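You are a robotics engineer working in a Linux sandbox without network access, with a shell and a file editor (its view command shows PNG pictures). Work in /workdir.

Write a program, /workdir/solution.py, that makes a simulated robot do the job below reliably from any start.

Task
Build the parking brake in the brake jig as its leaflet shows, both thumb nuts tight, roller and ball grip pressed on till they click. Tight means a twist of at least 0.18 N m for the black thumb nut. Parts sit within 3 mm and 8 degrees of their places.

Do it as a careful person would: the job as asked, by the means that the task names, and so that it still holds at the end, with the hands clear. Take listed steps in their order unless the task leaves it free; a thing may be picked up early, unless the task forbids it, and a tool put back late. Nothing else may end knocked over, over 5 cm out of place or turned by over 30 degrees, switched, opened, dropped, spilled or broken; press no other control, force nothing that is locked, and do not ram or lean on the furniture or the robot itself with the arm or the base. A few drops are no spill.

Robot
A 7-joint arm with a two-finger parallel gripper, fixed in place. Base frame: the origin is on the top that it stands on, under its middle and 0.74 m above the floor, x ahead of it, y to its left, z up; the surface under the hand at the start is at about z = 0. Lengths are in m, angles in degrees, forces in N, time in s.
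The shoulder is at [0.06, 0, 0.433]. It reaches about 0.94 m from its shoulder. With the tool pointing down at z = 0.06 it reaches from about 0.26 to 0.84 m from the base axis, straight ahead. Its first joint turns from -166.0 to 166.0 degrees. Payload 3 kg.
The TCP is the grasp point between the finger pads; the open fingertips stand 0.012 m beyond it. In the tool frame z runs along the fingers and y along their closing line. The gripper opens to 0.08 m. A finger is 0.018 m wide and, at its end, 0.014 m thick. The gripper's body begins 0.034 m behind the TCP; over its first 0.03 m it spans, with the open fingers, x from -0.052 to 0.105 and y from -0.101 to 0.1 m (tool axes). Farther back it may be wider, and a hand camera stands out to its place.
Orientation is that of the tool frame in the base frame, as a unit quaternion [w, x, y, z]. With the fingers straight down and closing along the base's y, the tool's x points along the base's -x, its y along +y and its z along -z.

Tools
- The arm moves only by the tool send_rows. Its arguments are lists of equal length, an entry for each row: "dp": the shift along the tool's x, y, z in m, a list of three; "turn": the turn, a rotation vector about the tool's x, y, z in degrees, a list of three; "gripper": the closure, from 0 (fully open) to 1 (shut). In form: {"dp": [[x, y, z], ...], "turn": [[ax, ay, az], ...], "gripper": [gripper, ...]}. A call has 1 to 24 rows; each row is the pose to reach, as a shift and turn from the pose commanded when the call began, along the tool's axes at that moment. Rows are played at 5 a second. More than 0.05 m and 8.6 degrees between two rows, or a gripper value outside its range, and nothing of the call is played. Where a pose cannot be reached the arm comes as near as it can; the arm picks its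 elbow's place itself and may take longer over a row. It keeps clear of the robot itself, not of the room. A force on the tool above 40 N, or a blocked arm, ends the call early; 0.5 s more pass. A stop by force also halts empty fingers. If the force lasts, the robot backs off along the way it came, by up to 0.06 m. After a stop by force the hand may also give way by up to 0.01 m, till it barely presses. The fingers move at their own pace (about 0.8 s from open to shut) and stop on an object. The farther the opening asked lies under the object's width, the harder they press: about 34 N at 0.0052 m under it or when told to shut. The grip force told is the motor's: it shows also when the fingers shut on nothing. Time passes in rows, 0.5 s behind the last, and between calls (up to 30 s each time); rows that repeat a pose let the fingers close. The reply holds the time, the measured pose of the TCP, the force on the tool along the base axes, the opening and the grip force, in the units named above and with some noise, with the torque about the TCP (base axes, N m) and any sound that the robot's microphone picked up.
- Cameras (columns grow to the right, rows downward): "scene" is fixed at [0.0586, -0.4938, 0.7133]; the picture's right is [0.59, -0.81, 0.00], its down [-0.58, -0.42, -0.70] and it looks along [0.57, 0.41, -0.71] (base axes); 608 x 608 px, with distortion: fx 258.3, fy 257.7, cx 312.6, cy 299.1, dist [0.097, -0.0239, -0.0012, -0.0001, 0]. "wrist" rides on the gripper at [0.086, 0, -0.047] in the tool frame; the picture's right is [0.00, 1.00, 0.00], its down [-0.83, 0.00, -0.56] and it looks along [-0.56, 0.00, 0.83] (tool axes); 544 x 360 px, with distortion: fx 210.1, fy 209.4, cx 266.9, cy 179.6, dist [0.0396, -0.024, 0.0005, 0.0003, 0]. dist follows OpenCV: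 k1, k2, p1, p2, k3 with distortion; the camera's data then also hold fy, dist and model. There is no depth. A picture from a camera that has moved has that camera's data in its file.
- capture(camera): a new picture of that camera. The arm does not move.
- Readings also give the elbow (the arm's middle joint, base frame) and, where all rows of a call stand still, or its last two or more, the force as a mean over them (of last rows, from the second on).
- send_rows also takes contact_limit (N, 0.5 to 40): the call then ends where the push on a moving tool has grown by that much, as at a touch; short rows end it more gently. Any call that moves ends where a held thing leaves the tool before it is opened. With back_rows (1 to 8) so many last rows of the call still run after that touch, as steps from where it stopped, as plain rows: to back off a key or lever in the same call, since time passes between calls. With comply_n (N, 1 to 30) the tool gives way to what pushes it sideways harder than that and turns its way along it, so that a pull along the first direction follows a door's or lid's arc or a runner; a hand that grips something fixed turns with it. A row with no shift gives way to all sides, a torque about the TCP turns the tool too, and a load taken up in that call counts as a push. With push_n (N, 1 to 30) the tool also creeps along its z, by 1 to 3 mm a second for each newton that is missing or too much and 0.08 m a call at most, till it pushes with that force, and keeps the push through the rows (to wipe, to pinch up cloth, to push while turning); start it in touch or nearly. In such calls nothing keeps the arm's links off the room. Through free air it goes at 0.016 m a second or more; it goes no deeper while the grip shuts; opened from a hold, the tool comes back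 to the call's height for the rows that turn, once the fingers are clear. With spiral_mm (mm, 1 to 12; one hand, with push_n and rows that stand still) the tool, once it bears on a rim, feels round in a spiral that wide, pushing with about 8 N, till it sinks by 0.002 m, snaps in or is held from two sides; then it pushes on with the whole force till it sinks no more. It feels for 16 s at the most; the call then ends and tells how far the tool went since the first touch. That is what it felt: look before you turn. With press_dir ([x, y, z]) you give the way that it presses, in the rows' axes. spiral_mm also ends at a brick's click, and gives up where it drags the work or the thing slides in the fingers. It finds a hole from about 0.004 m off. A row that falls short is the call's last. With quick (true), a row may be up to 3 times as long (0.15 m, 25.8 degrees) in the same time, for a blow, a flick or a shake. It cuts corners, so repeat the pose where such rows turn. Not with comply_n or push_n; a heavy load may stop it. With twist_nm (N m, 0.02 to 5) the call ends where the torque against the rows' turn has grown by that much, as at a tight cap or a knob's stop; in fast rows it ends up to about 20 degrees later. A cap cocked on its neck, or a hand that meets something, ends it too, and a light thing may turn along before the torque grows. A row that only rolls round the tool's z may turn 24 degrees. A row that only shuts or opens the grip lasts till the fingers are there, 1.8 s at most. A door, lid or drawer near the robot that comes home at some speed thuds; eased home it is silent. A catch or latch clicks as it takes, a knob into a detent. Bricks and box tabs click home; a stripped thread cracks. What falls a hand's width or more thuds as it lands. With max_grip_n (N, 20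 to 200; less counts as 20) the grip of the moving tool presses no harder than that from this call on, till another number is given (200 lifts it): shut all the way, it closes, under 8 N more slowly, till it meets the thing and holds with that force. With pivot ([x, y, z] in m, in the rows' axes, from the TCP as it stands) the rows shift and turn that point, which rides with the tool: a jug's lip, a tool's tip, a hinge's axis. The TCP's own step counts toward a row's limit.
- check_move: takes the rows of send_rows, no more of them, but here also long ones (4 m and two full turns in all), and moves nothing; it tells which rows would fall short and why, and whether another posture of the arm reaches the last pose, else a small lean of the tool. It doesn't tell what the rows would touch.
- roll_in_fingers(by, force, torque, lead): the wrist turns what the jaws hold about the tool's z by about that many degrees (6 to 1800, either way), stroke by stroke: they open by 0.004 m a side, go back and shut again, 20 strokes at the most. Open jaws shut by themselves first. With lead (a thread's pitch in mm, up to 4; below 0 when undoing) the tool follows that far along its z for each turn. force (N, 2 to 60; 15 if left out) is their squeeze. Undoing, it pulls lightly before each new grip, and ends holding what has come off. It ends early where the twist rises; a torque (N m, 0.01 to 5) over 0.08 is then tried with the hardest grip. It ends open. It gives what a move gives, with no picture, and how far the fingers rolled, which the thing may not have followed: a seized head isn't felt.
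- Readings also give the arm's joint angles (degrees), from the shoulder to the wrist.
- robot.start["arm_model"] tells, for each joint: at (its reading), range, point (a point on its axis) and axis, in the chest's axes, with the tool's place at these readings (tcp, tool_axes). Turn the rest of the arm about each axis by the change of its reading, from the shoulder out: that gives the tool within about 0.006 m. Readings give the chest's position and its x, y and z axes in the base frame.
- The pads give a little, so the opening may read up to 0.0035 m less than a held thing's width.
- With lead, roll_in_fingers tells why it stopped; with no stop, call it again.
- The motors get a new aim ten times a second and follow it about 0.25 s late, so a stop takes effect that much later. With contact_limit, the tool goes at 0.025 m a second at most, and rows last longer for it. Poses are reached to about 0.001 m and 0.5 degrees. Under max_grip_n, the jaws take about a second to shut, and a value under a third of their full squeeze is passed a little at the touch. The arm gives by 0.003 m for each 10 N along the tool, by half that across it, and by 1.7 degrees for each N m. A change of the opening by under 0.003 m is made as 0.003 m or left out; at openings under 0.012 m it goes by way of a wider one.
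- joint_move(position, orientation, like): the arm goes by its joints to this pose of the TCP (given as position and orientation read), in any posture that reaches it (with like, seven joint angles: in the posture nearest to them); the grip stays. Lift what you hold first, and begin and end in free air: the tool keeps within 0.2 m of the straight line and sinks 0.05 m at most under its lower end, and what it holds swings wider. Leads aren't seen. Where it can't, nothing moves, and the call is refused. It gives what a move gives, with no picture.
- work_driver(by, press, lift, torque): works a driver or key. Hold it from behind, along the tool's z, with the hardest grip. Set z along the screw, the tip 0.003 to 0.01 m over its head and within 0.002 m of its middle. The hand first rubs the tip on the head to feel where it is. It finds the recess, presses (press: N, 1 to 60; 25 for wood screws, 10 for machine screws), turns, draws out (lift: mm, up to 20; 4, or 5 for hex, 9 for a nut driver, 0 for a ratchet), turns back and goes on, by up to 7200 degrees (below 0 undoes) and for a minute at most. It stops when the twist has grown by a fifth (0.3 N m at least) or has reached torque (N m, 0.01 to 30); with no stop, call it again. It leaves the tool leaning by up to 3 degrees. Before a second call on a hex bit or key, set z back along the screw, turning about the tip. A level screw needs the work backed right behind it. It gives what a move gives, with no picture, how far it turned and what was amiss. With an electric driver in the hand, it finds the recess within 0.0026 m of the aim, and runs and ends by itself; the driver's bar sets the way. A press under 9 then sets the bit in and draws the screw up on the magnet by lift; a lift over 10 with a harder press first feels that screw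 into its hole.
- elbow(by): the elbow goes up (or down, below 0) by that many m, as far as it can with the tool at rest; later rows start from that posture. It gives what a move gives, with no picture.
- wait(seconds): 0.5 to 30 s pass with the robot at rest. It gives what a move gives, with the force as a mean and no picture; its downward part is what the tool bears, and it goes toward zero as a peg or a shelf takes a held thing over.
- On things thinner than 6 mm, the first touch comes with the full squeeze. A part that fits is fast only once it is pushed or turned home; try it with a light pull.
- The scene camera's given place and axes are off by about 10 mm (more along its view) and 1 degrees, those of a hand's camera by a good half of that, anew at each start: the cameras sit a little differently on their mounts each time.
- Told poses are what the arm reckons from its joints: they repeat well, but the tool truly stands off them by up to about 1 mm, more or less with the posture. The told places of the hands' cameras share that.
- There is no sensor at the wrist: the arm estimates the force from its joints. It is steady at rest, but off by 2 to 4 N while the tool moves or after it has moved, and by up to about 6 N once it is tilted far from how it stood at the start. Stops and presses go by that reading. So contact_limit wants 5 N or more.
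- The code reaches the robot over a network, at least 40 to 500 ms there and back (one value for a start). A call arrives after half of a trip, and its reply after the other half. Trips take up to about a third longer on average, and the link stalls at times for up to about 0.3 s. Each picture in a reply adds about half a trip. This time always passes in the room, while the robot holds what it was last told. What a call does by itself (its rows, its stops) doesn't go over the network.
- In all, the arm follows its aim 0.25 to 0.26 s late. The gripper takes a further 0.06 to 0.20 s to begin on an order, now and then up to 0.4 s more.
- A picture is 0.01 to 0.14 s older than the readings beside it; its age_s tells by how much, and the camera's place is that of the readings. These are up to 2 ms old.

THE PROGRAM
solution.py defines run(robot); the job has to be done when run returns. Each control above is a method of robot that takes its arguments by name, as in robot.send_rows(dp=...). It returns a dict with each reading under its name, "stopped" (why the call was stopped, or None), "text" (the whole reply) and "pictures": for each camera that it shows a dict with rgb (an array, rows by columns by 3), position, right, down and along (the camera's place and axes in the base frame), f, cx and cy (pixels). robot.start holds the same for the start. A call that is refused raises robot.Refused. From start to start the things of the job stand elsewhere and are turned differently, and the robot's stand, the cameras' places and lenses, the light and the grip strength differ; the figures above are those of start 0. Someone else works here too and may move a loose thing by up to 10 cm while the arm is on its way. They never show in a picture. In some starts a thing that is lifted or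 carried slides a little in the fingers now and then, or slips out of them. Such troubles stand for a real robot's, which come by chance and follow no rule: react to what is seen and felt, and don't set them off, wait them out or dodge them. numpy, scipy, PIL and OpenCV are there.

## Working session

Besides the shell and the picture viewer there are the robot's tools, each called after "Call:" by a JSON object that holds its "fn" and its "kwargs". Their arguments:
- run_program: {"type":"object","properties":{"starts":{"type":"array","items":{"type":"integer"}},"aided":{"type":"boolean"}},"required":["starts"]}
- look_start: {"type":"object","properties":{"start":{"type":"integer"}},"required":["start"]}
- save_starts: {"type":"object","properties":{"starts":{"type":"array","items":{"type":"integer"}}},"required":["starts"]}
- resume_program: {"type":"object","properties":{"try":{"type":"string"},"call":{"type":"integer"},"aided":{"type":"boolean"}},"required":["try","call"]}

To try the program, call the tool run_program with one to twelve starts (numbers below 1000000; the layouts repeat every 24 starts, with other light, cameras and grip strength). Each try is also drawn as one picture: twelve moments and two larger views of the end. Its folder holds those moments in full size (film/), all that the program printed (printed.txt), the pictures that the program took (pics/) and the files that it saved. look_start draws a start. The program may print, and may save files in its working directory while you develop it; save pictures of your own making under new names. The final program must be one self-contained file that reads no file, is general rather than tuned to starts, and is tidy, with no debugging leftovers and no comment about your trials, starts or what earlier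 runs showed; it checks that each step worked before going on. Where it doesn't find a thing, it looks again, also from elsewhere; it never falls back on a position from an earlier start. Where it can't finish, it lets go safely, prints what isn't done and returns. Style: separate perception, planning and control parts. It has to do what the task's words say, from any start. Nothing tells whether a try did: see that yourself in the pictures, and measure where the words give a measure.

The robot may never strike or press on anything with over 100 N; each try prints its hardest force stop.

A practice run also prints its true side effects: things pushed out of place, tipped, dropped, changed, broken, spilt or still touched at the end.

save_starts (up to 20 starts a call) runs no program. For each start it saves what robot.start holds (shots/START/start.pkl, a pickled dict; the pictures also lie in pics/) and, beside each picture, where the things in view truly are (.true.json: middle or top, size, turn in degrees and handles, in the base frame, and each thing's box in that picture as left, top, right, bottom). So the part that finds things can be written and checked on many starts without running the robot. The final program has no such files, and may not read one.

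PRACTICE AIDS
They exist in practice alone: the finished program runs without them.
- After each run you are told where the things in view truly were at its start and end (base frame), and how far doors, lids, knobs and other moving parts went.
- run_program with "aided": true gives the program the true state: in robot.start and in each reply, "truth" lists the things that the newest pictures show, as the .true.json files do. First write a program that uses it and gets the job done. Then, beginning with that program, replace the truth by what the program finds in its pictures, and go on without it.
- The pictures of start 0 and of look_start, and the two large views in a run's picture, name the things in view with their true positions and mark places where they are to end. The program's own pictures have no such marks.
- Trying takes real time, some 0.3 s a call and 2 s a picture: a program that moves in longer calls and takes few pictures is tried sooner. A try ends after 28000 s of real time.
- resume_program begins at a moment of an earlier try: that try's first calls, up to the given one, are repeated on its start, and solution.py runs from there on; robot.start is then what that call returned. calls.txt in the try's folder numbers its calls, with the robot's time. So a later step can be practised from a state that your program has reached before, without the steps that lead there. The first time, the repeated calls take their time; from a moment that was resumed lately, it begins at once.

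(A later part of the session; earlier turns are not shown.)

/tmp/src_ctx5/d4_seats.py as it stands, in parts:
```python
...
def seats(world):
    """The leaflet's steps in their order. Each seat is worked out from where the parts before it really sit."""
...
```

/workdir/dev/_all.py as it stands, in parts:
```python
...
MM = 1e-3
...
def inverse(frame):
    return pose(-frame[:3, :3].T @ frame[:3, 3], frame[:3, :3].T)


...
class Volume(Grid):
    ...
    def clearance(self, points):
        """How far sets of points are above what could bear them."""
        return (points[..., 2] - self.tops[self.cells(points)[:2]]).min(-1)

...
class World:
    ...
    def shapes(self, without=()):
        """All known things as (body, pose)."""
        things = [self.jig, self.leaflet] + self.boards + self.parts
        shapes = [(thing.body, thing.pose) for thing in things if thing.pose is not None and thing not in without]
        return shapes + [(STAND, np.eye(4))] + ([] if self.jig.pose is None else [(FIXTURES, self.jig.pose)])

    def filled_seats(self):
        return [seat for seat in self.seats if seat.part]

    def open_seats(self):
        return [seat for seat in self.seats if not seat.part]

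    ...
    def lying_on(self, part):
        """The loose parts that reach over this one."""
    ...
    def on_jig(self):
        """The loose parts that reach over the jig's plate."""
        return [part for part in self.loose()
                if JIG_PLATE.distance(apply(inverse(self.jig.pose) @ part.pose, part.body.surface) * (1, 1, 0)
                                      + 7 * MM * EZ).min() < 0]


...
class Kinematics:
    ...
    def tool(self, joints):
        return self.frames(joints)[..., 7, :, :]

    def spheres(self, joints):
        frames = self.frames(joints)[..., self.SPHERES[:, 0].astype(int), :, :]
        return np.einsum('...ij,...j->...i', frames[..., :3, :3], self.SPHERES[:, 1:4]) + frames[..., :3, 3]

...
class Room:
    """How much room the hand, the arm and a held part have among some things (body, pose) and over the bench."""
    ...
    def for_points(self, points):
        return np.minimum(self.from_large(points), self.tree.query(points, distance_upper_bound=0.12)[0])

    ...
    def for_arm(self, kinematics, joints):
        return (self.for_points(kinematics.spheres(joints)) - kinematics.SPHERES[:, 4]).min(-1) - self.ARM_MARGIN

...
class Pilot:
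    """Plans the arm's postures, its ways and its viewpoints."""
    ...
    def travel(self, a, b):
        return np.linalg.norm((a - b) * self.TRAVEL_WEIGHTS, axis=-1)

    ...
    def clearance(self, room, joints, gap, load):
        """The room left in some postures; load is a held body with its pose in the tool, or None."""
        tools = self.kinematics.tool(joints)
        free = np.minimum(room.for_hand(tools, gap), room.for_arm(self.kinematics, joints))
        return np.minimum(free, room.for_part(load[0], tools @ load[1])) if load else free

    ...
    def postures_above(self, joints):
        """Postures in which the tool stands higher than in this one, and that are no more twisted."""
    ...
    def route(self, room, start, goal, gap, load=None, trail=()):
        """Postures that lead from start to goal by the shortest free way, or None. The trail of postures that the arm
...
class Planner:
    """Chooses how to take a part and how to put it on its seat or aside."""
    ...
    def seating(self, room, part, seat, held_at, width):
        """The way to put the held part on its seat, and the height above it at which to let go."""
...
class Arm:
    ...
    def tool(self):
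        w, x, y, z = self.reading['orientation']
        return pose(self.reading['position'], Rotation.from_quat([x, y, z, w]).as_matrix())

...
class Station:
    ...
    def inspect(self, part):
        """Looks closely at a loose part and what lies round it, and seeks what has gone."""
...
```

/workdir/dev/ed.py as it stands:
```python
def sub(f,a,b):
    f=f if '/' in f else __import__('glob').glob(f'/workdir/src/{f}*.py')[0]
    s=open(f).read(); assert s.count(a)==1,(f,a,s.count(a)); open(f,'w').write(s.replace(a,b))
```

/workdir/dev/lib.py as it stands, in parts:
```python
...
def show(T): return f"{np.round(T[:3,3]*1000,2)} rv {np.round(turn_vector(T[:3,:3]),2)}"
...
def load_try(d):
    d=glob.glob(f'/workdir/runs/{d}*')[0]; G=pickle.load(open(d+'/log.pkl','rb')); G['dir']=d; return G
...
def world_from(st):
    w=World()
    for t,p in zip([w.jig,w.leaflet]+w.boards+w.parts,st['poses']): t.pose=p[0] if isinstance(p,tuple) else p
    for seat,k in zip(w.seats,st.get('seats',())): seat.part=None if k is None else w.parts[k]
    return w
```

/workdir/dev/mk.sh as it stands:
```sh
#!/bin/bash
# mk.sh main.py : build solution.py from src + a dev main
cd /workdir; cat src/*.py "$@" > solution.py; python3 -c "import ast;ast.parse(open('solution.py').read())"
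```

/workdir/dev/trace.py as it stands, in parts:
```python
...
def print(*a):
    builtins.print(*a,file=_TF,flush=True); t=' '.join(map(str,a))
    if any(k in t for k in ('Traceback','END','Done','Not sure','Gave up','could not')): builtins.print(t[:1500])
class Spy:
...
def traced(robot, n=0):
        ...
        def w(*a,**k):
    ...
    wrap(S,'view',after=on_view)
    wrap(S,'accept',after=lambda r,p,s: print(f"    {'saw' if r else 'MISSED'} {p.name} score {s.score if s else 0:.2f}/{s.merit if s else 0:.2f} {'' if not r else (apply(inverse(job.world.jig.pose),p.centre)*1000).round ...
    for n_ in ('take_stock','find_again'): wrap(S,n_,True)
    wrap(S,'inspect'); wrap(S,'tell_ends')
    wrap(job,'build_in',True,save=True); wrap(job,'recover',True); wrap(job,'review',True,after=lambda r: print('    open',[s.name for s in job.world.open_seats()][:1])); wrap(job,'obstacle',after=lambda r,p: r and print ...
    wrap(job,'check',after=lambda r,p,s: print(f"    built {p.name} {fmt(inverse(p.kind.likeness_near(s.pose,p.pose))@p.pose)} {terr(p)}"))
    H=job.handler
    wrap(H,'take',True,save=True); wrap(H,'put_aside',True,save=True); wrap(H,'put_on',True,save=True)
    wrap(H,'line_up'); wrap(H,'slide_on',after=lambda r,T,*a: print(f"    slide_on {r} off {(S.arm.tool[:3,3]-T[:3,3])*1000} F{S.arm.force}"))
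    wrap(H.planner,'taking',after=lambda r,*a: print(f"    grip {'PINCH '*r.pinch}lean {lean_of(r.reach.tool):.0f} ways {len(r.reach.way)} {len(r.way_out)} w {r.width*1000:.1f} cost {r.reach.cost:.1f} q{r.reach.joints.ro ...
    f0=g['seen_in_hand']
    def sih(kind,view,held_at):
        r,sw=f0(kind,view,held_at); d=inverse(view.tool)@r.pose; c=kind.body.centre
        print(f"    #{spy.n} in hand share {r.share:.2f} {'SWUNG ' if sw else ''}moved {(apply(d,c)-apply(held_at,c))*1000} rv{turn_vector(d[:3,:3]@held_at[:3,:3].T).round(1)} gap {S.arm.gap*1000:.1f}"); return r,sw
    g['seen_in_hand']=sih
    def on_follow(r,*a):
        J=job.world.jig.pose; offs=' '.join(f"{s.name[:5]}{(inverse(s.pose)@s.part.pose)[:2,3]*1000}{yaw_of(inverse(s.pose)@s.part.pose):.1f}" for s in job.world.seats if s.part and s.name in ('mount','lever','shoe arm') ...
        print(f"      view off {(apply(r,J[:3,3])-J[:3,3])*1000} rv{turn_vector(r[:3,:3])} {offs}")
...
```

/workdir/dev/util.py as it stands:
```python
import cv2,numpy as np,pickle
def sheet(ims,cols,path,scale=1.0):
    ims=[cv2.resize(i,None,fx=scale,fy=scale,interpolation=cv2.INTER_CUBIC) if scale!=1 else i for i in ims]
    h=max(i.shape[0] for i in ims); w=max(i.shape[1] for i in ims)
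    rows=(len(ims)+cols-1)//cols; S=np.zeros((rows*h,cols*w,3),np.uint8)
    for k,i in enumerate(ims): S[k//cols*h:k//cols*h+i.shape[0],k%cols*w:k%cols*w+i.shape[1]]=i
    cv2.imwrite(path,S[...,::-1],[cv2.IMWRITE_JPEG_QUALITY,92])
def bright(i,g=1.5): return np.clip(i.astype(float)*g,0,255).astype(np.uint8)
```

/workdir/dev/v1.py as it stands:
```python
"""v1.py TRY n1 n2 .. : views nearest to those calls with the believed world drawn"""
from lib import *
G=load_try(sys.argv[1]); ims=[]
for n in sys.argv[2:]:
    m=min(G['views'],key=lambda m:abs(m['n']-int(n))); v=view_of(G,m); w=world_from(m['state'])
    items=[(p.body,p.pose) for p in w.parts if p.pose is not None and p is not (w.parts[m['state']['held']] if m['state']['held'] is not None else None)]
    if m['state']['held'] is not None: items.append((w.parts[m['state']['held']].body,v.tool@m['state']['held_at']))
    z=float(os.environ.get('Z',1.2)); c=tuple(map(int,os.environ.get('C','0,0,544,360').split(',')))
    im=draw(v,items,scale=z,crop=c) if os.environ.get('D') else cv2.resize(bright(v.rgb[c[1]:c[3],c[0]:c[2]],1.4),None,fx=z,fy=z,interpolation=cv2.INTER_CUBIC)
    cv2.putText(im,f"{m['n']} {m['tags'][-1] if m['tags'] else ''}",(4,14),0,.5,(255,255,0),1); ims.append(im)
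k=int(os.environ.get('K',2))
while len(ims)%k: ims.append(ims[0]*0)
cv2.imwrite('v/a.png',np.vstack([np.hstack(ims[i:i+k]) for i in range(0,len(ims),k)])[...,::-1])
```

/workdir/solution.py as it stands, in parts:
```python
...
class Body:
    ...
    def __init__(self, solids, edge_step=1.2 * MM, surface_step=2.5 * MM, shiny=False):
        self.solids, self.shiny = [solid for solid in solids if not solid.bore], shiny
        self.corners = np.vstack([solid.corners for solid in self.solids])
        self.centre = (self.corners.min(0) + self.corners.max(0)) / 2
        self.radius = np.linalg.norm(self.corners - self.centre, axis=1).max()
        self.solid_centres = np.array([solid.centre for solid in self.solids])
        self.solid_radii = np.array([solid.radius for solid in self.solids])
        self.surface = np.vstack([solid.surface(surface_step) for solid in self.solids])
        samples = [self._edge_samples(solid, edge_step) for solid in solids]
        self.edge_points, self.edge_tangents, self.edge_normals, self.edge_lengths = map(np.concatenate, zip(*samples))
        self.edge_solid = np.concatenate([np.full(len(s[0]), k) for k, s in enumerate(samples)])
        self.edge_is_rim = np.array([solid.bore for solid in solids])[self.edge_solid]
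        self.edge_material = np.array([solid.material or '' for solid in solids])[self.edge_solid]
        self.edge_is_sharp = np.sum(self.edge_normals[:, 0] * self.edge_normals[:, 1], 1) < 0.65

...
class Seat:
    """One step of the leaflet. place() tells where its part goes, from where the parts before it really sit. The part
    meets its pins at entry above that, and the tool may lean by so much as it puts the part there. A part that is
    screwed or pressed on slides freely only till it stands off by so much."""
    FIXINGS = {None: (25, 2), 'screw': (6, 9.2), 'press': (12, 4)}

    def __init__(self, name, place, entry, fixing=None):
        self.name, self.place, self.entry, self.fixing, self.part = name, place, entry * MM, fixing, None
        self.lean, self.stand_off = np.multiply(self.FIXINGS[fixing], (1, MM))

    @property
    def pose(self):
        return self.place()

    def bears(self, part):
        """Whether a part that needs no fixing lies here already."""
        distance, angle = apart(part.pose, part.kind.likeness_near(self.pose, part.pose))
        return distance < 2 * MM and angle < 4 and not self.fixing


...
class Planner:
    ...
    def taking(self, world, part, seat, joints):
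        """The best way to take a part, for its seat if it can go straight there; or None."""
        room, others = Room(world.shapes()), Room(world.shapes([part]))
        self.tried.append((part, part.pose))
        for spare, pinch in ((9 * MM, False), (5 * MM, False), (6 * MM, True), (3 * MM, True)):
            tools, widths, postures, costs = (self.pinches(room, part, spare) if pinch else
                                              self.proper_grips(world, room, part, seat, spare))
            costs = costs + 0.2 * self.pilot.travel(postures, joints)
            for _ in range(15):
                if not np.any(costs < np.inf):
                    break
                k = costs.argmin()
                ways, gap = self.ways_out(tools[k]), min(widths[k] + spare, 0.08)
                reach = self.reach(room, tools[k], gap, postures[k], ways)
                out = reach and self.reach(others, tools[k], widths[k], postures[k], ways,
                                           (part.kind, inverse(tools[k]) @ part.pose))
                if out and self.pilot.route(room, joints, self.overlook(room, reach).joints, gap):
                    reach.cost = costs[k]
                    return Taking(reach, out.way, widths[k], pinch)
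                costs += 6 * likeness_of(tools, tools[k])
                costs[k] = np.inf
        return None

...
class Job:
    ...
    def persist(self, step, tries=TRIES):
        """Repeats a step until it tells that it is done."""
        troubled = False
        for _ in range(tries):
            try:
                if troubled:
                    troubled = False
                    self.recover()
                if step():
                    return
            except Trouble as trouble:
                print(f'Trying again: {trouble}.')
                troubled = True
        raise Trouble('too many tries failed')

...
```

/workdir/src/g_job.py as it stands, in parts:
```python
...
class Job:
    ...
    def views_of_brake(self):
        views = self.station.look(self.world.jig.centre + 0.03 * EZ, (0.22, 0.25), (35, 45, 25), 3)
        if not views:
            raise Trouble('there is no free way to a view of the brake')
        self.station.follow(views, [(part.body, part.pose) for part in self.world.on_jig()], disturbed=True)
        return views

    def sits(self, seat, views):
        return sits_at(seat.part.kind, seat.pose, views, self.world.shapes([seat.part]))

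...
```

```bash
cd /workdir; sed -n 236,420p runs/030_start260/trace.txt | grep -v "view off\|sight\|recover" | cut -c1-190
```

```text
  #808 t1451 cpu240 put_aside 
#810 DROP cover at [ 25.  49. 118.]
Trying again: a part slipped out of the fingers.
  #814 t1462 cpu242 find_again cover
    saw cover score 0.27/0.13 [10. 63. 32.] err[ 0.12 -0.16 -0.56] tilt 53/53
#896 t1606 cpu267 review 
      sits lever True share 0.51 shown 2.4 [-0.01 -0.74  0.32] rv[-0.5 -0.1 -0.8]
      sits shoe arm True share 0.56 shown 2.1 [ 0.13 -0.02 -0.12] rv[ 0.   0.1 -0.2]
      sits link True share 0.46 shown 2.6 [-0.3  -0.15  0.57] rv[-1.   1.1 -0.6]
    open ['cover']
#905 t1619 cpu268 build_in cover
    saw cover score 0.29/0.13 [10. 63. 33.] err[ 0.15 -0.1   0.05] tilt 53/53
  #914 t1635 cpu270 take cover cover
    grip PINCH lean 35 ways 2 1 w 58.2 cost 6.5 q[-12.  29.   2. 134.   4.  51. -65.]
Trying again: the grip on the cover missed.
#927 t1673 cpu280 review 
      sits lever False share 0.11 shown 2.3 [-0.04 -6.46 -4.97] rv[ 3.8  5.2 -5.4]
    open ['lever']
#936 t1682 cpu281 build_in lever
    obstacle collar {'cover': 1}
    saw collar score 0.57/0.30 [-15. -16.  52.] err[ 0.91 -0.52  0.66] tilt 0/173
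  #945 t1695 cpu283 find_again link
    MISSED link score 0.00/0.00  
  #1009 t1778 cpu285 take collar
    grip lean 0 ways 1 1 w 17.8 cost 6.6 q[ -3.  17.  -2. 169.  -8.  -5. -80.]
    #1015 send_rows {'contact_limit': 7} p[363.4 -16.2  63.3] F[-0.8 -0.1  2.3] M[ 0.14 -0.06  0.1 ] gap26.6 turn: [280.0, -200.0] / stopped in row 10: touch's line, as far along as the tool
Trying again: the fingers met something beside the collar.
#1018 t1799 cpu289 build_in lever
    obstacle collar {'cover': 1, 'collar': 1}
    saw collar score 0.59/0.41 [-16. -11.  52.] err[ 0.55 -0.41  1.47] tilt 0/172
  #1027 t1815 cpu291 take collar
    grip lean 0 ways 1 1 w 17.8 cost 6.5 q[  -4.   17.   -3.  168.   -9.   -5. -127.]
    #1037 in hand share 0.51 moved [-0.01 -0.23  0.01] rv[ 0. -0. -0.] gap 17.0
  #1037 t1834 cpu294 put_aside 
    #1040 in hand share 0.49 moved [-0.   -0.01  0.01] rv[-0. -0. -0.] gap 17.0
    #1042 send_rows {'contact_limit': 7} p[392.7 272.7  16.2] F[-0.6 -0.4 -0.3] M[ 0.3  -0.16  0.13] gap17.0 turn: [260.0, -180.0] / stopped in row 9: touch's line, as far along as the tool 
#1044 t1847 cpu294 build_in lever
    obstacle collar {'cover': 1}
    saw collar score 0.37/0.20 [ 39. -11.  53.] 
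  #1053 t1860 cpu295 take collar
    grip lean 0 ways 1 1 w 17.8 cost 6.9 q[-21.  17.  18. 171.  37.  -9.  15.]
    #1059 send_rows {'contact_limit': 7} p[329.4 -59.2  67.2] F[ 2.5 -0.5  0.7] M[0.03 0.04 0.24] gap27.1 turn: [140.0, -310.0] / stopped in row 9: touch's line, as far along as the tool got
Trying again: the fingers met something beside the collar.
#1062 t1883 cpu297 build_in lever
    obstacle collar {'cover': 1, 'collar': 1}
    saw collar score 0.38/0.16 [ 40. -10.  54.] 
  #1071 t1894 cpu299 take collar
    grip lean 0 ways 1 1 w 17.8 cost 6.9 q[ -4.  17. -19. 171. -39.  -8. -83.]
    #1077 send_rows {'contact_limit': 7} p[330.  -60.5  67.2] F[0.2 0.3 1.8] M[ 0.09 -0.14  0.08] gap27.0 turn: [290.0, -160.0] / stopped in row 9: touch's line, as far along as the tool got
Trying again: the fingers met something beside the collar.
#1080 t1914 cpu301 build_in lever
    obstacle cover {'cover': 1, 'collar': 2}
    saw cover score 0.82/0.40 [-6. 56. 17.] 
  #1089 t1930 cpu303 take cover
    NO GRIP
Trying again: the hand has no room to take the cover.
#1090 t1940 cpu309 build_in lever
    obstacle shoe arm {'cover': 2, 'collar': 2}
    saw shoe arm score 0.32/0.12 [ 44. -48.  57.] 
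  #1099 t1956 cpu311 take shoe arm
    grip lean 6 ways 1 2 w 18.0 cost 7.4 q[ -24.   19.   -3.  169.  -49.   -5. -120.]
    #1105 send_rows {'contact_limit': 7} p[312.  -44.9  63.5] F[-1.  -0.3  1.7] M[ 0.19 -0.25  0.17] gap27.0 turn: [350.0, -120.0] / stopped in row 5: touch's line, as far along as the tool 
Trying again: the fingers met something beside the shoe arm.
#1108 t1974 cpu312 build_in lever
    obstacle shoe arm {'cover': 2, 'collar': 2, 'shoe arm': 1}
    saw shoe arm score 0.35/0.11 [ 44. -48.  57.] 
  #1117 t1989 cpu314 take shoe arm
    grip lean 6 ways 1 2 w 18.0 cost 7.4 q[-27.  18.   1. 170. -42.  -4.  54.]
    #1124 send_rows {'contact_limit': 7} p[312.2 -44.9  63.6] F[-0.1 -0.3  0.9] M[ 0.12 -0.18  0.2 ] gap27.0 turn: [170.0, -310.0] / stopped in row 4: touch's line, as far along as the tool 
Trying again: the fingers met something beside the shoe arm.
#1127 t2010 cpu315 build_in lever
    obstacle bush {'cover': 2, 'collar': 2, 'shoe arm': 2}
    MISSED bush score 0.00/0.00  
  #1137 t2026 cpu315 find_again bush
    saw bush score 0.22/0.08 [ 11. -38.  54.] 
    saw bush score 0.23/0.12 [ 12. -41.  49.] 
  #1230 t2166 cpu331 take bush
    grip lean 31 ways 1 1 w 11.8 cost 8.3 q[  71.   37.  -28.  169.   58.  -13. -139.]
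    #1238 send_rows {'contact_limit': 7} p[325.  -10.1  65.4] F[-0.3  1.5  2.9] M[ 0.07 -0.15 -0.03] gap21.0 turn: [270.0, -120.0] / stopped in row 9: touch's line, as far along as the tool 
Trying again: the fingers met something beside the bush.
#1241 t2186 cpu332 build_in bush
    obstacle lever {'cover': 2, 'collar': 2, 'shoe arm': 2, 'bush': 1}
    saw lever score 0.36/0.33 [-39.  12.  47.] 
  #1251 t2203 cpu334 take lever
    grip lean 7 ways 1 1 w 18.0 cost 6.9 q[-26.  23.  19. 153.  -2.   8.  -5.]
    #1262 in hand share 0.25 moved [-0.02 -0.1   0.04] rv[ 0.3 -0.   0.2] gap 17.3
  #1262 t2226 cpu334 put_aside 
    #1266 in hand share 0.36 moved [-0.09  0.01 -0.06] rv[ 0.2 -0.2 -0.1] gap 17.3
#1271 t2242 cpu335 build_in bush
    obstacle collar {'cover': 1, 'shoe arm': 1, 'bush': 1, 'collar': 1}
    saw collar score 0.37/0.16 [39. -8. 53.] 
  #1280 t2255 cpu336 find_again bush
    saw bush score 0.30/0.29 [-16. -18.  31.] 
  #1301 t2288 cpu340 take collar
    grip lean 0 ways 1 1 w 17.8 cost 7.1 q[-20.  16.  15. 171.  31.  -8.  54.]
    #1307 send_rows {'contact_limit': 7} p[331.6 -61.8  66.9] F[ 0.  -0.6  0.4] M[ 0.03 -0.07  0.15] gap27.4 turn: [110.0, -350.0] / stopped in row 9: touch's line, as far along as the tool 
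Trying again: the fingers met something beside the collar.
#1310 t2307 cpu342 build_in bush
    obstacle cover {'cover': 1, 'shoe arm': 1, 'bush': 1, 'collar': 2}
    saw cover score 0.89/0.44 [-6. 55. 17.] 
  #1319 t2321 cpu343 take cover
    grip PINCH lean 1 ways 1 1 w 29.7 cost 6.9 q[ -3.  27.   1. 149.   1.   5. -44.]
    #1330 in hand share 0.63 moved [ 0.89  1.35 -0.58] rv[ 0.4 -0.4  3.7] gap 26.9
  #1330 t2346 cpu348 put_aside 
    #1334 in hand share 0.71 moved [ 0.07 -0.04 -0.08] rv[-0.1  0.   0. ] gap 26.8
#1339 t2362 cpu348 build_in bush
    obstacle collar {'shoe arm': 1, 'bush': 1, 'collar': 1}
    saw collar score 0.37/0.17 [39. -7. 53.] 
  #1348 t2375 cpu350 take collar
    grip lean 10 ways 1 2 w 17.8 cost 7.4 q[ -39.   14.   21.  169.   -0.    7. -150.]
    #1359 in hand share 0.34 moved [ 0.01 -0.03 -0.82] rv[-0. -0.  0.] gap 17.0
  #1359 t2394 cpu352 put_aside 
    #1363 in hand share 0.49 moved [ 0.01 -0.05  0.05] rv[-0. -0.  0.] gap 17.0
    #1365 send_rows {'contact_limit': 7} p[519.7 355.   16.7] F[-0.4 -2.1  0.8] M[ 0.18 -0.06  0.16] gap17.0 turn: [220.0, -190.0] / stopped in row 11: touch's line, as far along as the tool
#1367 t2411 cpu353 build_in bush
    obstacle shoe arm {'shoe arm': 1, 'bush': 1}
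    saw shoe arm score 0.48/0.23 [ 51. -49.  56.] 
  #1376 t2423 cpu355 take shoe arm
    grip lean 6 ways 1 1 w 18.0 cost 8.8 q[ -16.   20.  -12.  171.  -54.  -10. -114.]
    #1386 in hand share 0.28 moved [-0.03 -0.03 -0.  ] rv[-0.1  0.1 -0.3] gap 17.2
  #1386 t2441 cpu356 put_aside 
    #1390 in hand share 0.53 moved [ 0.07 -0.18 -0.28] rv[-0.  -0.3  0.1] gap 17.2
    #1392 send_rows {'contact_limit': 7} p[400.  175.1  15.1] F[ 0.3 -0.4  0. ] M[ 0.17 -0.09  0.23] gap17.2 turn: [270.0, -210.0] / stopped in row 10: touch's line, as far along as the tool
#1394 t2457 cpu356 build_in bush
    MISSED bush score 0.00/0.00  
  #1403 t2470 cpu356 find_again bush
    saw bush score 0.39/0.35 [11. 29. 30.] 
    saw bush score 0.32/0.31 [10. 30. 38.] 
  #1431 t2515 cpu361 take bush bush
    grip lean 0 ways 1 1 w 11.8 cost 2.0 q[ -5.  20.  -0. 159.   0.   1. -47.]
    #1437 send_rows {'contact_limit': 9} p[377.9 -67.8  67.8] F[ 0.2 -0.5  2.5] M[ 0.06 -0.15  0.21] gap20.2 turn: [330.0, -310.0] / stopped in row 11: touch's line, as far along as the tool
Trying again: the fingers met something beside the bush.
#1440 t2537 cpu363 build_in bush
    obstacle bush {'bush': 2}
    MISSED bush score 0.11/0.17  
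  #1449 t2551 cpu364 find_again bush
    saw bush score 0.36/0.35 [-37.  60.  23.] 
    saw bush score 0.41/0.40 [-36.  60.  23.] 
  #1479 t2601 cpu369 take bush
    grip lean 48 ways 1 1 w 20.0 cost 31.6 q[  7.  37.  -8. 123. -12.  65. -27.]
Trying again: the grip on the bush missed.
#1491 t2626 cpu369 build_in bush
    obstacle mount {'bush': 1}
    saw mount score 0.38/0.19 [14. 62. 39.] 
  #1500 t2640 cpu371 find_again bush
    saw bush score 0.28/0.32 [-18.  57.  30.] 
  #1528 t2702 cpu381 find_again bush
    saw bush score 0.23/0.27 [34. 36. 31.] 
  #1622 t2859 cpu398 take mount
    grip lean 10 ways 1 1 w 35.7 cost 7.2 q[  1.  22. -12. 150.  -4.  17. -30.]
    #1634 in hand share 0.40 moved [-0.08 -0.08 -0.34] rv[-0.3  0.   0.1] gap 35.8
  #1634 t2883 cpu398 put_aside 
    #1637 in hand share 0.48 moved [ 0.02 -0.07 -0.12] rv[-0.1 -0.2  0.1] gap 35.8
    #1639 send_rows {'contact_limit': 7} p[483.8 248.3  33.1] F[-0.5  0.7  0. ] M[-0.1  -0.04  0.02] gap35.8 turn: [160.0, -250.0] / stopped in row 10: touch's line, as far along as the tool
#1641 t2896 cpu399 build_in mount
```

```bash
cd /workdir/dev; grep -n '!!' ../runs/030_start245/trace.txt | head -5 | cut -c1-300; cat > tmp_c.py <<'EOF'
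from lib import *
G=load_try('030_start245')
start=pickle.load(open('/workdir/shots/5/start.pkl','rb'))
pl=Planner(Pilot(start)); P=pl.pilot
def trail_at(N):
    cs=[c for c in G['calls'] if c['n']<=N]
    return np.array(next(b for b in cs[::-1] if 'joint angles' in b['r'])['r']['joint angles']),[np.array(next(b for b in cs[:k][::-1] if 'joint angles' in b['r'])['r']['joint angles']) for k,c in enumerate(cs) if c['name']=='joint_move' and k>10][-4:]
N=1348; st=G['states'][N]; w=world_from(st); part=w.parts[st['held']]; q,trail=trail_at(N); print(q)
room=Room(w.shapes([part])); load=(part.body,st['held_at']); seat=w.open_seats()[0]; print(seat.name)
reach,short=pl.seating(room,part,seat,st['held_at'],st['width']); print(reach and reach.joints)
n=[0]; g=P.way_is_free
def wf(*a):
    n[0]+=1; r=g(*a)
    if V: print(a[1].round(),a[2].round(),r)
    return r
P.way_is_free=wf; V=0
for tr in ((),trail):
    n[0]=0; t=time.time(); print(P.route(room,q,reach.joints,0.015,load,tr),n,time.time()-t)
print(P.clearance(room,np.array([q,reach.joints]),0.015,load))
for x in (q,reach.joints,(q+reach.joints)/2):
  for p in P.postures_above(x): print(p.round(),P.clearance(room,p[None],0.015,load)*1000,(room.for_arm(P.kinematics,p[None])*1000).round(),(P.kinematics.tool(p)[:3,3]*1000).round())
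  print()
EOF
OMP_NUM_THREADS=1 python3 tmp_c.py 2>&1 | cut -c1-600
```

```text
[  73.    31.1    0.   149.9   -9.7   -0.9 -119.3]
link
[-60.75  28.24  28.41 169.85  41.67 -19.92  41.9 ]
None [23] 0.5345606803894043
None [27] 0.6069896221160889
[0.02 0.01]
[  70.   25.    3.  146.   -8.    9. -121.] [-3.14] [-2.] [171. 422. 108.]
[  70.   21.    4.  139.   -4.   20. -124.] [-45.13] [-34.] [184. 470. 158.]
[  71.   11.    4.  137.   -1.   32. -126.] [-26.25] [46.] [188. 483. 238.]
[  70.   21.    3.  154.   -8.    6. -121.] [16.79] [17.] [161. 383. 118.]
[  70.    6.    5.  157.   -1.   17. -126.] [16.71] [17.] [161. 383. 188.]
[  76.   -8.   -1.  156.   -0.   32. -127.] [30.] [76.] [161. 383. 268.]
[  73.   23.    0.  150.  -10.   -1. -119.] [-0.83] [-1.] [175. 428. 127.]
[  75.    5.    0.  145.    0.   30. -119.] [2.38] [50.] [178. 446. 242.]
[  75.  -20.    0.  140.    0.   60. -119.] [30.] [102.] [170. 417. 431.]
[  75.  -25.    0.  158.    0.   47. -119.] [30.] [80.] [153. 354. 346.]

[-36.  13.   6. 168.  38.  -2.  49.] [30.] [99.] [ 285. -195.  128.]
[ 25.   8. -58. 164.  28.  14.  57.] [30.] [90.] [ 323. -227.  178.]
[-122.  -15.   85.  150.   27.   34.   57.] [30.] [102.] [ 384. -280.  258.]
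[-38.  10.  15. 171.  65.  -3.  28.] [30.] [80.] [ 255. -169.  138.]
[-61.  20.  28. 170.  42. -20.  42.] [30.] [81.] [ 277. -208.  125.]
[-41.   5.   0. 145.   0.  30.  42.] [30.] [123.] [ 409. -301.  242.]
[-41. -20.   0. 140.   0.  60.  42.] [30.] [143.] [ 386. -282.  431.]
[-41. -25.   0. 158.   0.  47.  42.] [30.] [101.] [ 337. -240.  346.]

[ 10.  21.  11. 157.  14.   1. -36.] [27.44] [32.] [414. 130. 112.]
[ 12.  15.   8. 151.   9.  13. -30.] [8.13] [28.] [461. 147. 162.]
[  8.  10.  11. 138.   4.  31. -26.] [22.08] [108.] [529. 172. 242.]
[  5.  17.  16. 164.  16.  -2. -37.] [30.] [46.] [376. 116. 122.]
[  5.  -2.  18. 167.  20.  13. -38.] [30.] [58.] [376. 116. 192.]
[  9. -20.  12. 167.  16.  32. -34.] [30.] [60.] [376. 116. 272.]
[  6.  22.  14. 160.  16. -10. -39.] [29.59] [43.] [423. 121. 121.]
[ 20.   5.   0. 145.   0.  30. -39.] [21.] [108.] [493. 159. 242.]
[ 20. -20.   0. 140.   0.  60. -39.] [30.] [147.] [465. 149. 431.]
[ 20. -25.   0. 158.   0.  47. -39.] [30.] [99.] [404. 126. 346.]
```

```bash
cd /workdir/dev; cat >> tmp_c.py <<'EOF'
print('----'); V=1; P.route(room,q,reach.joints,0.015,load,trail); print(np.array(trail).round())
for goal in ([70,21,3,154,-8,6,-121],[70,6,5,157,-1,17,-126],[76,-8,-1,156,0,32,-127]):
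    J=np.linspace(q,goal,12); print(P.clearance(room,J,0.015,load)*1000, room.for_arm(P.kinematics,J)*1000)
print(show(inverse(w.jig.pose)@P.kinematics.tool(q)), (room.for_points(P.kinematics.spheres(q)) - P.kinematics.SPHERES[:, 4])*1000)
EOF
OMP_NUM_THREADS=1 python3 tmp_c.py 2>&1 | cut -c1-600 | sed -n '/----/,$p'
```

```text
----
[  73.   31.    0.  150.  -10.   -1. -119.] [-61.  28.  28. 170.  42. -20.  42.] False
[  73.   31.    0.  150.  -10.   -1. -119.] [  6.  22.  14. 160.  16. -10. -39.] False
[  73.   31.    0.  150.  -10.   -1. -119.] [ 10.  21.  11. 157.  14.   1. -36.] False
[  73.   31.    0.  150.  -10.   -1. -119.] [  5.  17.  16. 164.  16.  -2. -37.] False
[  73.   31.    0.  150.  -10.   -1. -119.] [  44.   32.   22.  154.   -8.    1. -105.] False
[  73.   31.    0.  150.  -10.   -1. -119.] [-61.  20.  28. 170.  42. -20.  42.] False
[  73.   31.    0.  150.  -10.   -1. -119.] [  70.   21.    3.  154.   -8.    6. -121.] False
[  73.   31.    0.  150.  -10.   -1. -119.] [-36.  13.   6. 168.  38.  -2.  49.] False
[  73.   31.    0.  150.  -10.   -1. -119.] [  7.  37.  44. 152.  -7.   6. -97.] False
[  73.   31.    0.  150.  -10.   -1. -119.] [  8.  10.  11. 138.   4.  31. -26.] False
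[  73.   31.    0.  150.  -10.   -1. -119.] [  5.  -2.  18. 167.  20.  13. -38.] False
[  73.   31.    0.  150.  -10.   -1. -119.] [-38.  10.  15. 171.  65.  -3.  28.] False
[  73.   31.    0.  150.  -10.   -1. -119.] [ 20.   5.   0. 145.   0.  30. -39.] False
[  73.   31.    0.  150.  -10.   -1. -119.] [  70.    6.    5.  157.   -1.   17. -126.] False
[  73.   31.    0.  150.  -10.   -1. -119.] [-41.   5.   0. 145.   0.  30.  42.] False
[  73.   31.    0.  150.  -10.   -1. -119.] [  9. -20.  12. 167.  16.  32. -34.] False
[  73.   31.    0.  150.  -10.   -1. -119.] [ 47. -14.  20. 156.  31.  41.  -3.] False
[  73.   31.    0.  150.  -10.   -1. -119.] [ 20. -25.   0. 158.   0.  47. -39.] False
[  73.   31.    0.  150.  -10.   -1. -119.] [ 20. -20.   0. 140.   0.  60. -39.] False
[  73.   31.    0.  150.  -10.   -1. -119.] [ 25.   8. -58. 164.  28.  14.  57.] False
[  73.   31.    0.  150.  -10.   -1. -119.] [  76.   -8.   -1.  156.   -0.   32. -127.] False
[  73.   31.    0.  150.  -10.   -1. -119.] [-41. -25.   0. 158.   0.  47.  42.] False
[  73.   31.    0.  150.  -10.   -1. -119.] [-41. -20.   0. 140.   0.  60.  42.] False
[  73.   31.    0.  150.  -10.   -1. -119.] [ 54.  -4.  19. 160.  20.  20. 114.] False
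[  73.   31.    0.  150.  -10.   -1. -119.] [  75.  -20.    0.  140.    0.   60. -119.] False
[  73.   31.    0.  150.  -10.   -1. -119.] [  75.  -25.    0.  158.    0.   47. -119.] False
[  73.   31.    0.  150.  -10.   -1. -119.] [-122.  -15.   85.  150.   27.   34.   57.] False
[[  54.   -4.   19.  160.   20.   20.  114.]
 [  47.  -14.   20.  156.   31.   41.   -3.]
 [   7.   37.   44.  152.   -7.    6.  -97.]
 [  44.   32.   22.  154.   -8.    1. -105.]]
[16.84 16.92 17.07 17.28 17.57 17.92 18.34 18.83 19.1  19.05 19.02 18.98] [16.84 16.92 17.07 17.28 17.57 17.92 18.34 18.83 19.1  19.05 19.02 18.98]
[16.84 14.92 13.45 12.41 11.79 11.6  11.82 12.43 13.43 14.81 16.55 18.64] [16.84 14.92 13.45 12.41 11.79 11.6  11.82 12.43 13.43 14.81 16.55 18.64]
[16.84 11.6   7.38  4.19  2.03  0.88  0.74 13.99 18.1  23.16 30.   30.  ] [16.84 11.6   7.38  4.19  2.03  0.88  0.74 17.17 29.29 41.64 58.98 75.88]
[-502.98 -123.58   67.68] rv [100.55 149.05  -0.12] [116.68 116.01 189.2  177.07 140.21 136.52 133.96 119.92 119.77 119.67  48.46  48.59  50.72  24.84  27.67]
```

```bash
cd /workdir/dev; K=3 Z=2.2 C=150,20,400,240 python3 v1.py 030_start260 908 911 924 930 933 936; sed -n 420,700p ../runs/030_start260/trace.txt | grep -v "view off\|sight\|recover\|in hand\|send_rows" | cut -c1-150 | head -70
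```

```text
#1641 t2896 cpu399 build_in mount
    obstacle bush {'bush': 1}
    MISSED bush score 0.00/0.00  
  #1651 t2912 cpu399 find_again bush
    saw bush score 0.21/0.26 [-332. -140.   17.] 
  #1739 t3053 cpu415 find_again bush
    saw bush score 0.26/0.12 [-310. -286.   11.] 
    saw bush score 0.30/0.14 [-311. -285.   11.] 
  #1832 t3202 cpu431 take bush
    grip lean 10 ways 1 1 w 11.8 cost 6.4 q[ 50.  40.   0. 116.  -2.  34.  -4.]
Trying again: the fingers met something beside the bush.
#1842 t3225 cpu432 build_in mount
    obstacle mount {'bush': 2}
    saw mount score 0.54/0.29 [-300. -129.   25.] 
  #1852 t3241 cpu434 take mount
    grip lean 0 ways 1 1 w 35.7 cost 6.8 q[ 30.  36.   0. 125.  -0.  19.   0.]
  #1863 t3264 cpu435 put_aside 
#1871 t3278 cpu435 build_in mount
    saw mount score 0.49/0.28 [-151. -220.   25.] 
  #1880 t3289 cpu437 take mount mount
    grip lean 0 ways 1 1 w 35.7 cost 1.0 q[ 42.  26.  -0. 154.   1.   0. -20.]
  #1891 t3313 cpu438 put_on mount
    slide_on True off [ 0.23 -0.01  0.76] F[-0.6  0.3 -2.3]
      sits mount True share 0.32 shown 2.8 [-0.01 -0.03 -0.  ] rv[-0.3 -0.2 -0.1]
    built mount [-0.1   0.11 -0.  ] rv[ 0.  -0.  -0.2] 
#1910 t3337 cpu439 build_in bush
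    saw bush score 0.25/0.14 [-312. -285.   11.] 
  #1920 t3356 cpu440 find_again bush
    saw bush score 0.22/0.27 [-8.  5. 30.] 
  #2023 t3519 cpu464 take bush bush
    grip lean 13 ways 1 1 w 11.8 cost 6.7 q[  49.   31.   -1.  136.   -6.   26. -188.]
Trying again: the fingers met something beside the bush.
#2034 t3543 cpu465 build_in bush
    obstacle bush {'bush': 2}
    saw bush score 0.26/0.29 [-8.  5. 30.] 
  #2043 t3556 cpu467 take bush
    grip lean 30 ways 1 1 w 11.8 cost 8.8 q[  4.  24.  -6. 144.  -7.  42.  -7.]
  #2054 t3576 cpu470 put_aside 
#2062 t3592 cpu470 build_in bush
    saw bush score 0.30/0.15 [-312. -286.   11.] 
  #2072 t3608 cpu472 take bush bush
    grip lean 15 ways 1 1 w 11.8 cost 6.6 q[ 51.  40.   3. 116.  -2.  40. -45.]
  #2083 t3631 cpu472 put_on bush
  #2083 t3631 cpu472 put_aside 
#2090 t3645 cpu473 build_in bush
    saw bush score 0.30/0.15 [-259. -282.    7.] 
  #2100 t3661 cpu474 take bush bush
    grip lean 0 ways 1 1 w 11.8 cost 0.3 q[ 45.  34.   0. 134.  -1.  12.  39.]
Trying again: the fingers met something beside the bush.
#2110 t3684 cpu475 build_in bush
    saw bush score 0.26/0.12 [-259. -281.    7.] 
  #2119 t3695 cpu477 take bush bush
    grip lean 0 ways 1 1 w 11.8 cost 0.3 q[ 56.  32.   0. 140.  -2.   8. -75.]
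Trying again: the fingers met something beside the bush.
#2129 t3719 cpu478 build_in bush
    saw bush score 0.34/0.16 [-257. -281.    7.] 
  #2139 t3735 cpu479 take bush bush
    grip lean 0 ways 1 1 w 11.8 cost 0.3 q[  55.   29.    0.  148.   -3.    3. -119.]
Trying again: the fingers met something beside the bush.
#2149 t3757 cpu480 build_in bush
    saw bush score 0.29/0.16 [-281. -288.    8.] 
  #2159 t3773 cpu482 take bush bush
    grip lean 43 ways 1 1 w 20.0 cost 18.6 q[114.  55. -46. 133. -12.  19. -58.]
Trying again: the bush has moved.
#2166 t3785 cpu482 build_in bush
    saw bush score 0.34/0.15 [-296. -291.    7.] 
  #2177 t3804 cpu484 take bush bush
    grip lean 0 ways 1 1 w 11.8 cost 0.3 q[ 46.  37.   0. 128.  -0.  15.  46.]
Trying again: the fingers met something beside the bush.
#2187 t3825 cpu485 build_in bush
```

View /workdir/dev/v/a.png

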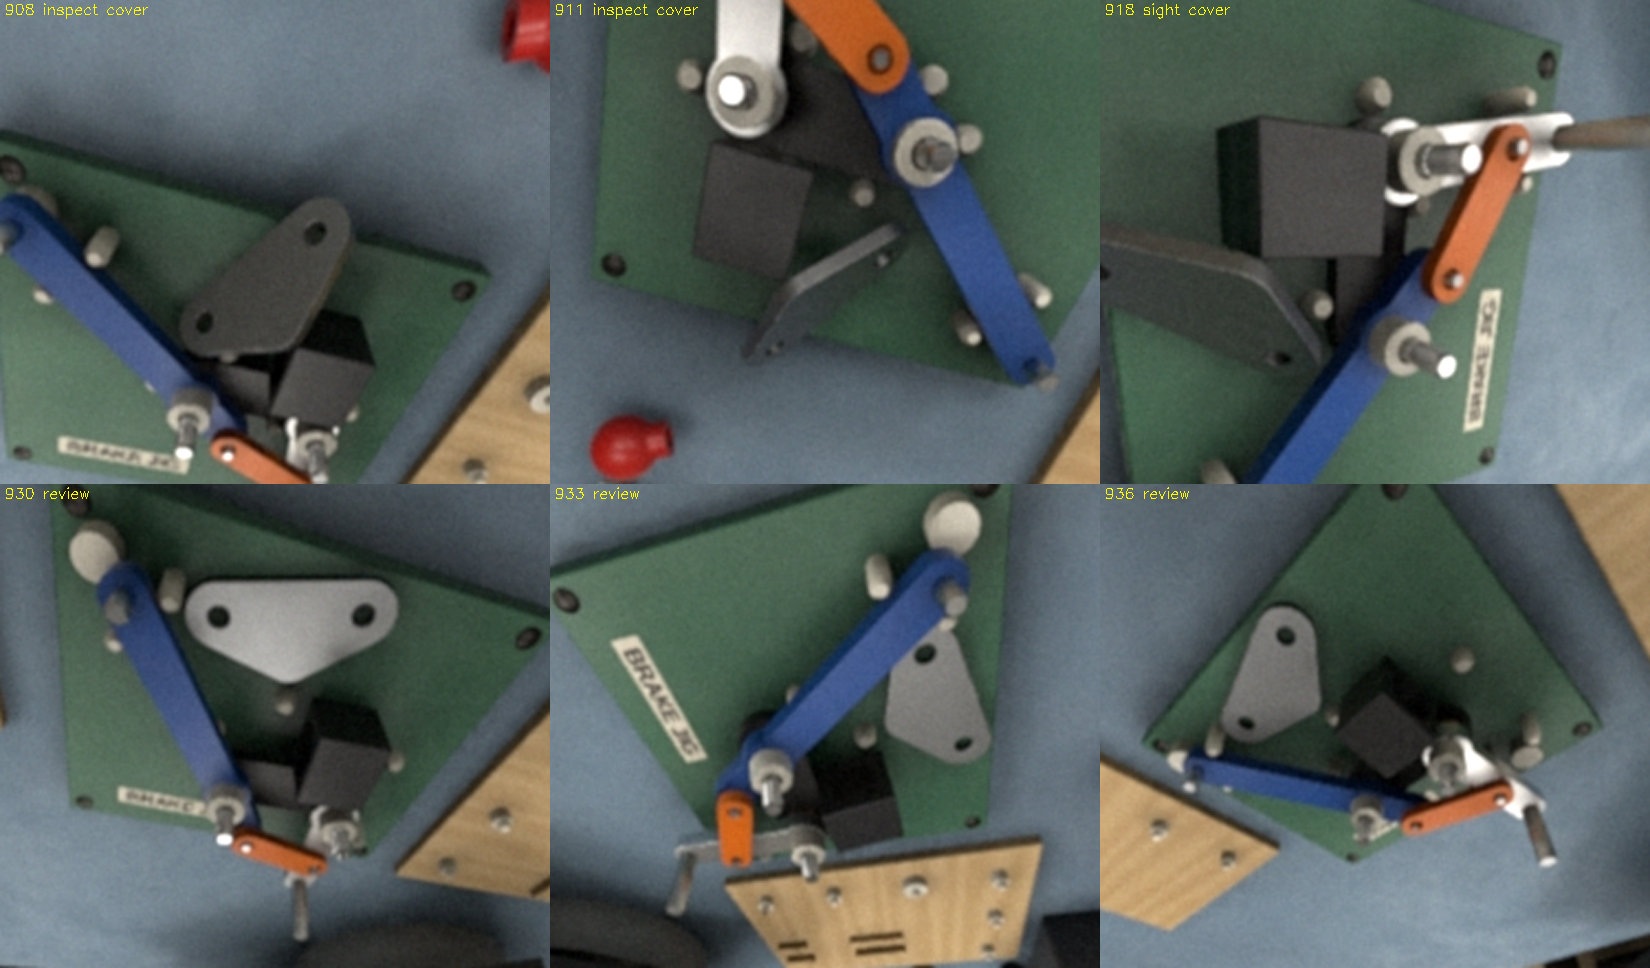

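```bash
cd /workdir/dev; cat > tmp_e.py <<'EOF'
from ed import sub
sub('d2', '''        """Whether an even turn of the joints keeps clear; near its ends, the way may be as tight as they are."""''',
 '''        """Whether an even turn of the joints keeps clear; near its ends, the way may be a little tighter than they."""''')
sub('d2', '''        wanted = np.minimum(free[0] + 0.06 * gone, free[-1] + 0.06 * (gone[-1] - gone)) - 1.5 * MM
        return np.all(free >= np.minimum(wanted, self.BERTH))
''', '''        first, last = np.minimum(free[[0, -1]] - 1.5 * MM, 0.7 * free[[0, -1]])
        return np.all(free >= np.minimum(np.minimum(first + 0.06 * gone, last + 0.06 * (gone[-1] - gone)), self.BERTH))
''')
sub('f1', '''            way = self.pilot.route(room, arm.joints, joints, arm.gap, load, self.trail)
            try:
                for goal in way or ():
                    self.trail = self.trail[-3:] + [arm.joints]
''', '''            way = (self.pilot.route(room, arm.joints, joints, arm.gap, load, self.trail)
                   or self.pilot.route(room, arm.joints, joints, arm.gap, load))
            try:
                for goal in way or ():
                    self.trail = self.trail[-3:] + [arm.joints, goal]
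''')
EOF
python3 tmp_e.py; OMP_NUM_THREADS=1 python3 tmp_c.py 2>&1 | cut -c1-300 | head -6
```

```text
[  73.    31.1    0.   149.9   -9.7   -0.9 -119.3]
link
[-60.75  28.24  28.41 169.85  41.67 -19.92  41.9 ]
[array([  70.47,   20.73,    2.79,  153.57,   -8.16,    5.9 , -120.8 ]), array([  70.34,    6.28,    4.54,  156.56,   -1.15,   17.29, -126.05]), array([  76.4 ,   -8.42,   -1.27,  156.44,   -0.06,   32.08, -126.8 ]), array([  4.65,  -1.52,  18.06, 167.32,  19.82,  13.35, -37.95]), array([-60.75,  28
None [71] 1.542642593383789
[0.02 0.01]
```

```bash
cd /workdir/dev; cat > tmp_e.py <<'EOF'
from ed import sub
sub('f1', "self.trail = self.trail[-3:] + [arm.joints, goal]", "self.trail = self.trail[-4:] + [goal]")
sub('d2', """        stops = np.array([start, goal, *trail] + [posture for joints in (start, goal, (start + goal) / 2)
                                                  for posture in self.postures_above(joints)])
""", """        stops = [posture for joints in (start, goal, (start + goal) / 2) for posture in self.postures_above(joints)]
        stops = np.array([start, goal] + stops + [posture for posture in trail if self.travel(posture, start) > 0.02])
""")
sub('d2', "for _ in range(70):", "for _ in range(150):")
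sub('g_', """        seats, views = self.world.filled_seats(), self.views_of_brake()
        upset = False
        for seat in seats[1:]:
            upset = upset or not (seat.part.kind.round or self.sits(seat, views))
            if upset:
                seat.part = None
""", """        seats, views = self.world.filled_seats()[1:], self.views_of_brake()
        upset = [seat.part for seat in seats if not (seat.part.kind.round or self.sits(seat, views))]
        for seat in list(itertools.dropwhile(lambda seat: seat.part not in upset, seats)):
            seat.part = None
        for part in upset:
            self.station.inspect(part)
""")
sub('g_', """        others = [other for other in world.on_jig() + world.lying_on(part) if other is not part] + wedged
""", """        others = [other for other in world.on_jig() + world.lying_on(part) if wedged or other is not part]
""")
EOF
python3 tmp_e.py; OMP_NUM_THREADS=1 python3 tmp_c.py 2>&1 | cut -c1-300 | head -6 | rev | cut -c1-60 | rev; sed -n '/def obstacle/,/def take/p' ../src/g_job.py
```

```text
    def obstacle(self, part):
        """What has to be put aside before this part is built in, or None. Where a loose part is wedged in the brake,
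        that is the part which was built in last."""
        world = self.world
        wedged = [other for other in world.on_jig() if self.snags[other] >= 2 and world.lies_in_brake(other)]
        others = [other for other in world.on_jig() + world.lying_on(part) if wedged or other is not part]
        others += [top for other in others for top in world.lying_on(other)]
        if wedged and set(others) == set(wedged) and not world.filled_seats()[-1].fixing:
            last = world.filled_seats()[-1]
            others, last.part = [last.part], None
        return min(others, default=None,
                   key=lambda other: (self.snags[other] // 2, len(world.lying_on(other)), -other.centre[2]))

    def take(self, part, seat=None):bash: rev: command not found
bash: rev: command not found
```

```bash
cd /workdir/dev; OMP_NUM_THREADS=1 python3 tmp_c.py 2>&1 | sed -n 4,5p | awk '{print substr($0,length($0)-60)}'; cd ../runs; for d in 026 027 028 029 030; do echo "== $d"; cat ${d}_start*/trace.txt | grep "Trying again\|!!" | cut -c1-70 | sed 's/#[0-9]* //' | sort | uniq -c | sort -rn | head -12; done
```

```text
41, 169.85,  41.67, -19.92,  41.9 ])] [62] 1.2610695362091064
41, 169.85,  41.67, -19.92,  41.9 ])] [73] 1.4783332347869873
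== 026
      5 Trying again: a part slipped out of the fingers.
      2 Trying again: the grip on the bush missed.
      1 Trying again: the thumb nut did not go onto its seat.
      1 Trying again: the roller slipped out of the fingers.
      1 Trying again: the lever has moved.
      1 Trying again: the grip on the shoe arm missed.
      1 Trying again: the grip on the collar missed.
== 027
      2 Trying again: the grip on the bush missed.
      1 Trying again: there is no place to put the thumb nut down.
      1 Trying again: the shoe arm has moved.
      1 Trying again: the grip on the thumb nut missed.
      1 Trying again: the grip on the lever missed.
      1 Trying again: the grip on the cover missed.
      1 Trying again: a part slipped out of the fingers.
      1 !! refused joint_move it found no way there; nothing moved from [
== 028
      7 Trying again: a part slipped out of the fingers.
      1 Trying again: the thumb nut slipped out of the fingers.
      1 Trying again: the shoe arm has moved.
      1 Trying again: the shoe arm did not go onto its seat.
      1 Trying again: the lever has moved.
== 029
     79 Trying again: a part slipped out of the fingers.
     22 Trying again: the grip on the collar missed.
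     15 Trying again: the hand has no room to take the collar.
     10 Trying again: the collar has moved.
      2 Trying again: the collar slipped out of the fingers.
      1 Trying again: the grip on the cover missed.
      1 Trying again: the fingers met something beside the collar.
== 030
     52 Trying again: a part slipped out of the fingers.
     27 Trying again: there is no place to put the thumb nut down.
     22 Trying again: the ball grip was not found.
     13 Trying again: the fingers met something beside the bush.
      6 Trying again: the fingers met something beside the collar.
      3 Trying again: the hand has no room to take the collar.
      3 Trying again: the bush has moved.
      2 Trying again: the link was not found.
      2 Trying again: the grip on the bush missed.
      2 Trying again: the fingers met something beside the shoe arm.
      2 Trying again: the bush did not go onto its seat.
      1 Trying again: the thumb nut was not found.
```

```bash
cd /workdir/dev; cat > tmp_e.py <<'EOF'
from ed import sub
sub('d3', "                    reach.cost = costs[k]\n", "")
sub('e1', """    @property
    def force(self):
        return np.array(self.reading['force'])

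""", "")
sub('a_', """        self.edge_solid = np.concatenate([np.full(len(s[0]), k) for k, s in enumerate(samples)])
        self.edge_is_rim = np.array([solid.bore for solid in solids])[self.edge_solid]
        self.edge_material = np.array([solid.material or '' for solid in solids])[self.edge_solid]
""", """        counts = [len(points) for points, *_ in samples]
        self.edge_is_rim = np.repeat([solid.bore for solid in solids], counts)
        self.edge_material = np.repeat([solid.material or '' for solid in solids], counts)
""")
sub('g_', '''        """Repeats a step until it tells that it is done."""''', '''        """Repeats a step until it tells that it is done. A sum without a solution counts as a trouble, too."""''')
sub('g_', "            except Trouble as trouble:\n                print(f'Trying again", "            except (Trouble, ValueError) as trouble:\n                print(f'Trying again")
sub('/workdir/dev/trace.py', " cost {r.reach.cost:.1f}", "")
sub('/workdir/dev/trace.py', "F{S.arm.force}", "F{S.arm.reading['force']}")
EOF
python3 tmp_e.py; ./mk.sh; cd ..; cat > /tmp/un.py <<'EOF'
import ast,re,collections
s=open('/workdir/solution.py').read(); t=ast.parse(s)
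use=collections.Counter()
for n in ast.walk(t):
    if isinstance(n,ast.Name) and isinstance(n.ctx,ast.Load): use[n.id]+=1
    if isinstance(n,ast.Attribute) and isinstance(n.ctx,ast.Load): use[n.attr]+=1
defs=set()
for n in ast.walk(t):
    if isinstance(n,(ast.FunctionDef,ast.ClassDef)): defs.add(n.name)
    if isinstance(n,ast.Name) and isinstance(n.ctx,ast.Store): defs.add(n.id)
    if isinstance(n,ast.Attribute) and isinstance(n.ctx,ast.Store): defs.add(n.attr)
    if isinstance(n,ast.alias): defs.add((n.asname or n.name).split('.')[0])
print('unused',sorted(d for d in defs if not use[d]))
for f in ast.walk(t):
    if isinstance(f,ast.FunctionDef):
        loads={n.id for n in ast.walk(f) if isinstance(n,ast.Name) and isinstance(n.ctx,ast.Load)}
        st={n.id for n in ast.walk(f) if isinstance(n,ast.Name) and isinstance(n.ctx,ast.Store)}|{a.arg for a in f.args.args}
        u=st-loads-{'_','self'}
        if u: print(f.name,u)
L=s.split('\n'); print(len(L),[ (i+1,len(l)) for i,l in enumerate(L) if len(l)>120])
EOF
python3 /tmp/un.py
```

```text
unused ['_', '__call__', 'run']
2438 [(316, 121), (322, 124), (480, 121), (537, 121), (559, 123), (774, 124), (791, 122), (801, 127), (952, 121), (1024, 124), (1051, 131), (1113, 125), (1177, 123), (1188, 127), (1217, 123), (1286, 125), (1310, 128), (1420, 122), (1473, 122), (1489, 122), (1562, 123), (1563, 121), (1594, 128), (1608, 123), (1647, 123), (1665, 122), (1668, 121), (1672, 124), (1780, 124), (1915, 127), (2001, 124), (2002, 128), (2057, 121), (2076, 124), (2077, 125), (2096, 123), (2144, 129), (2301, 124), (2401, 127)]
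```

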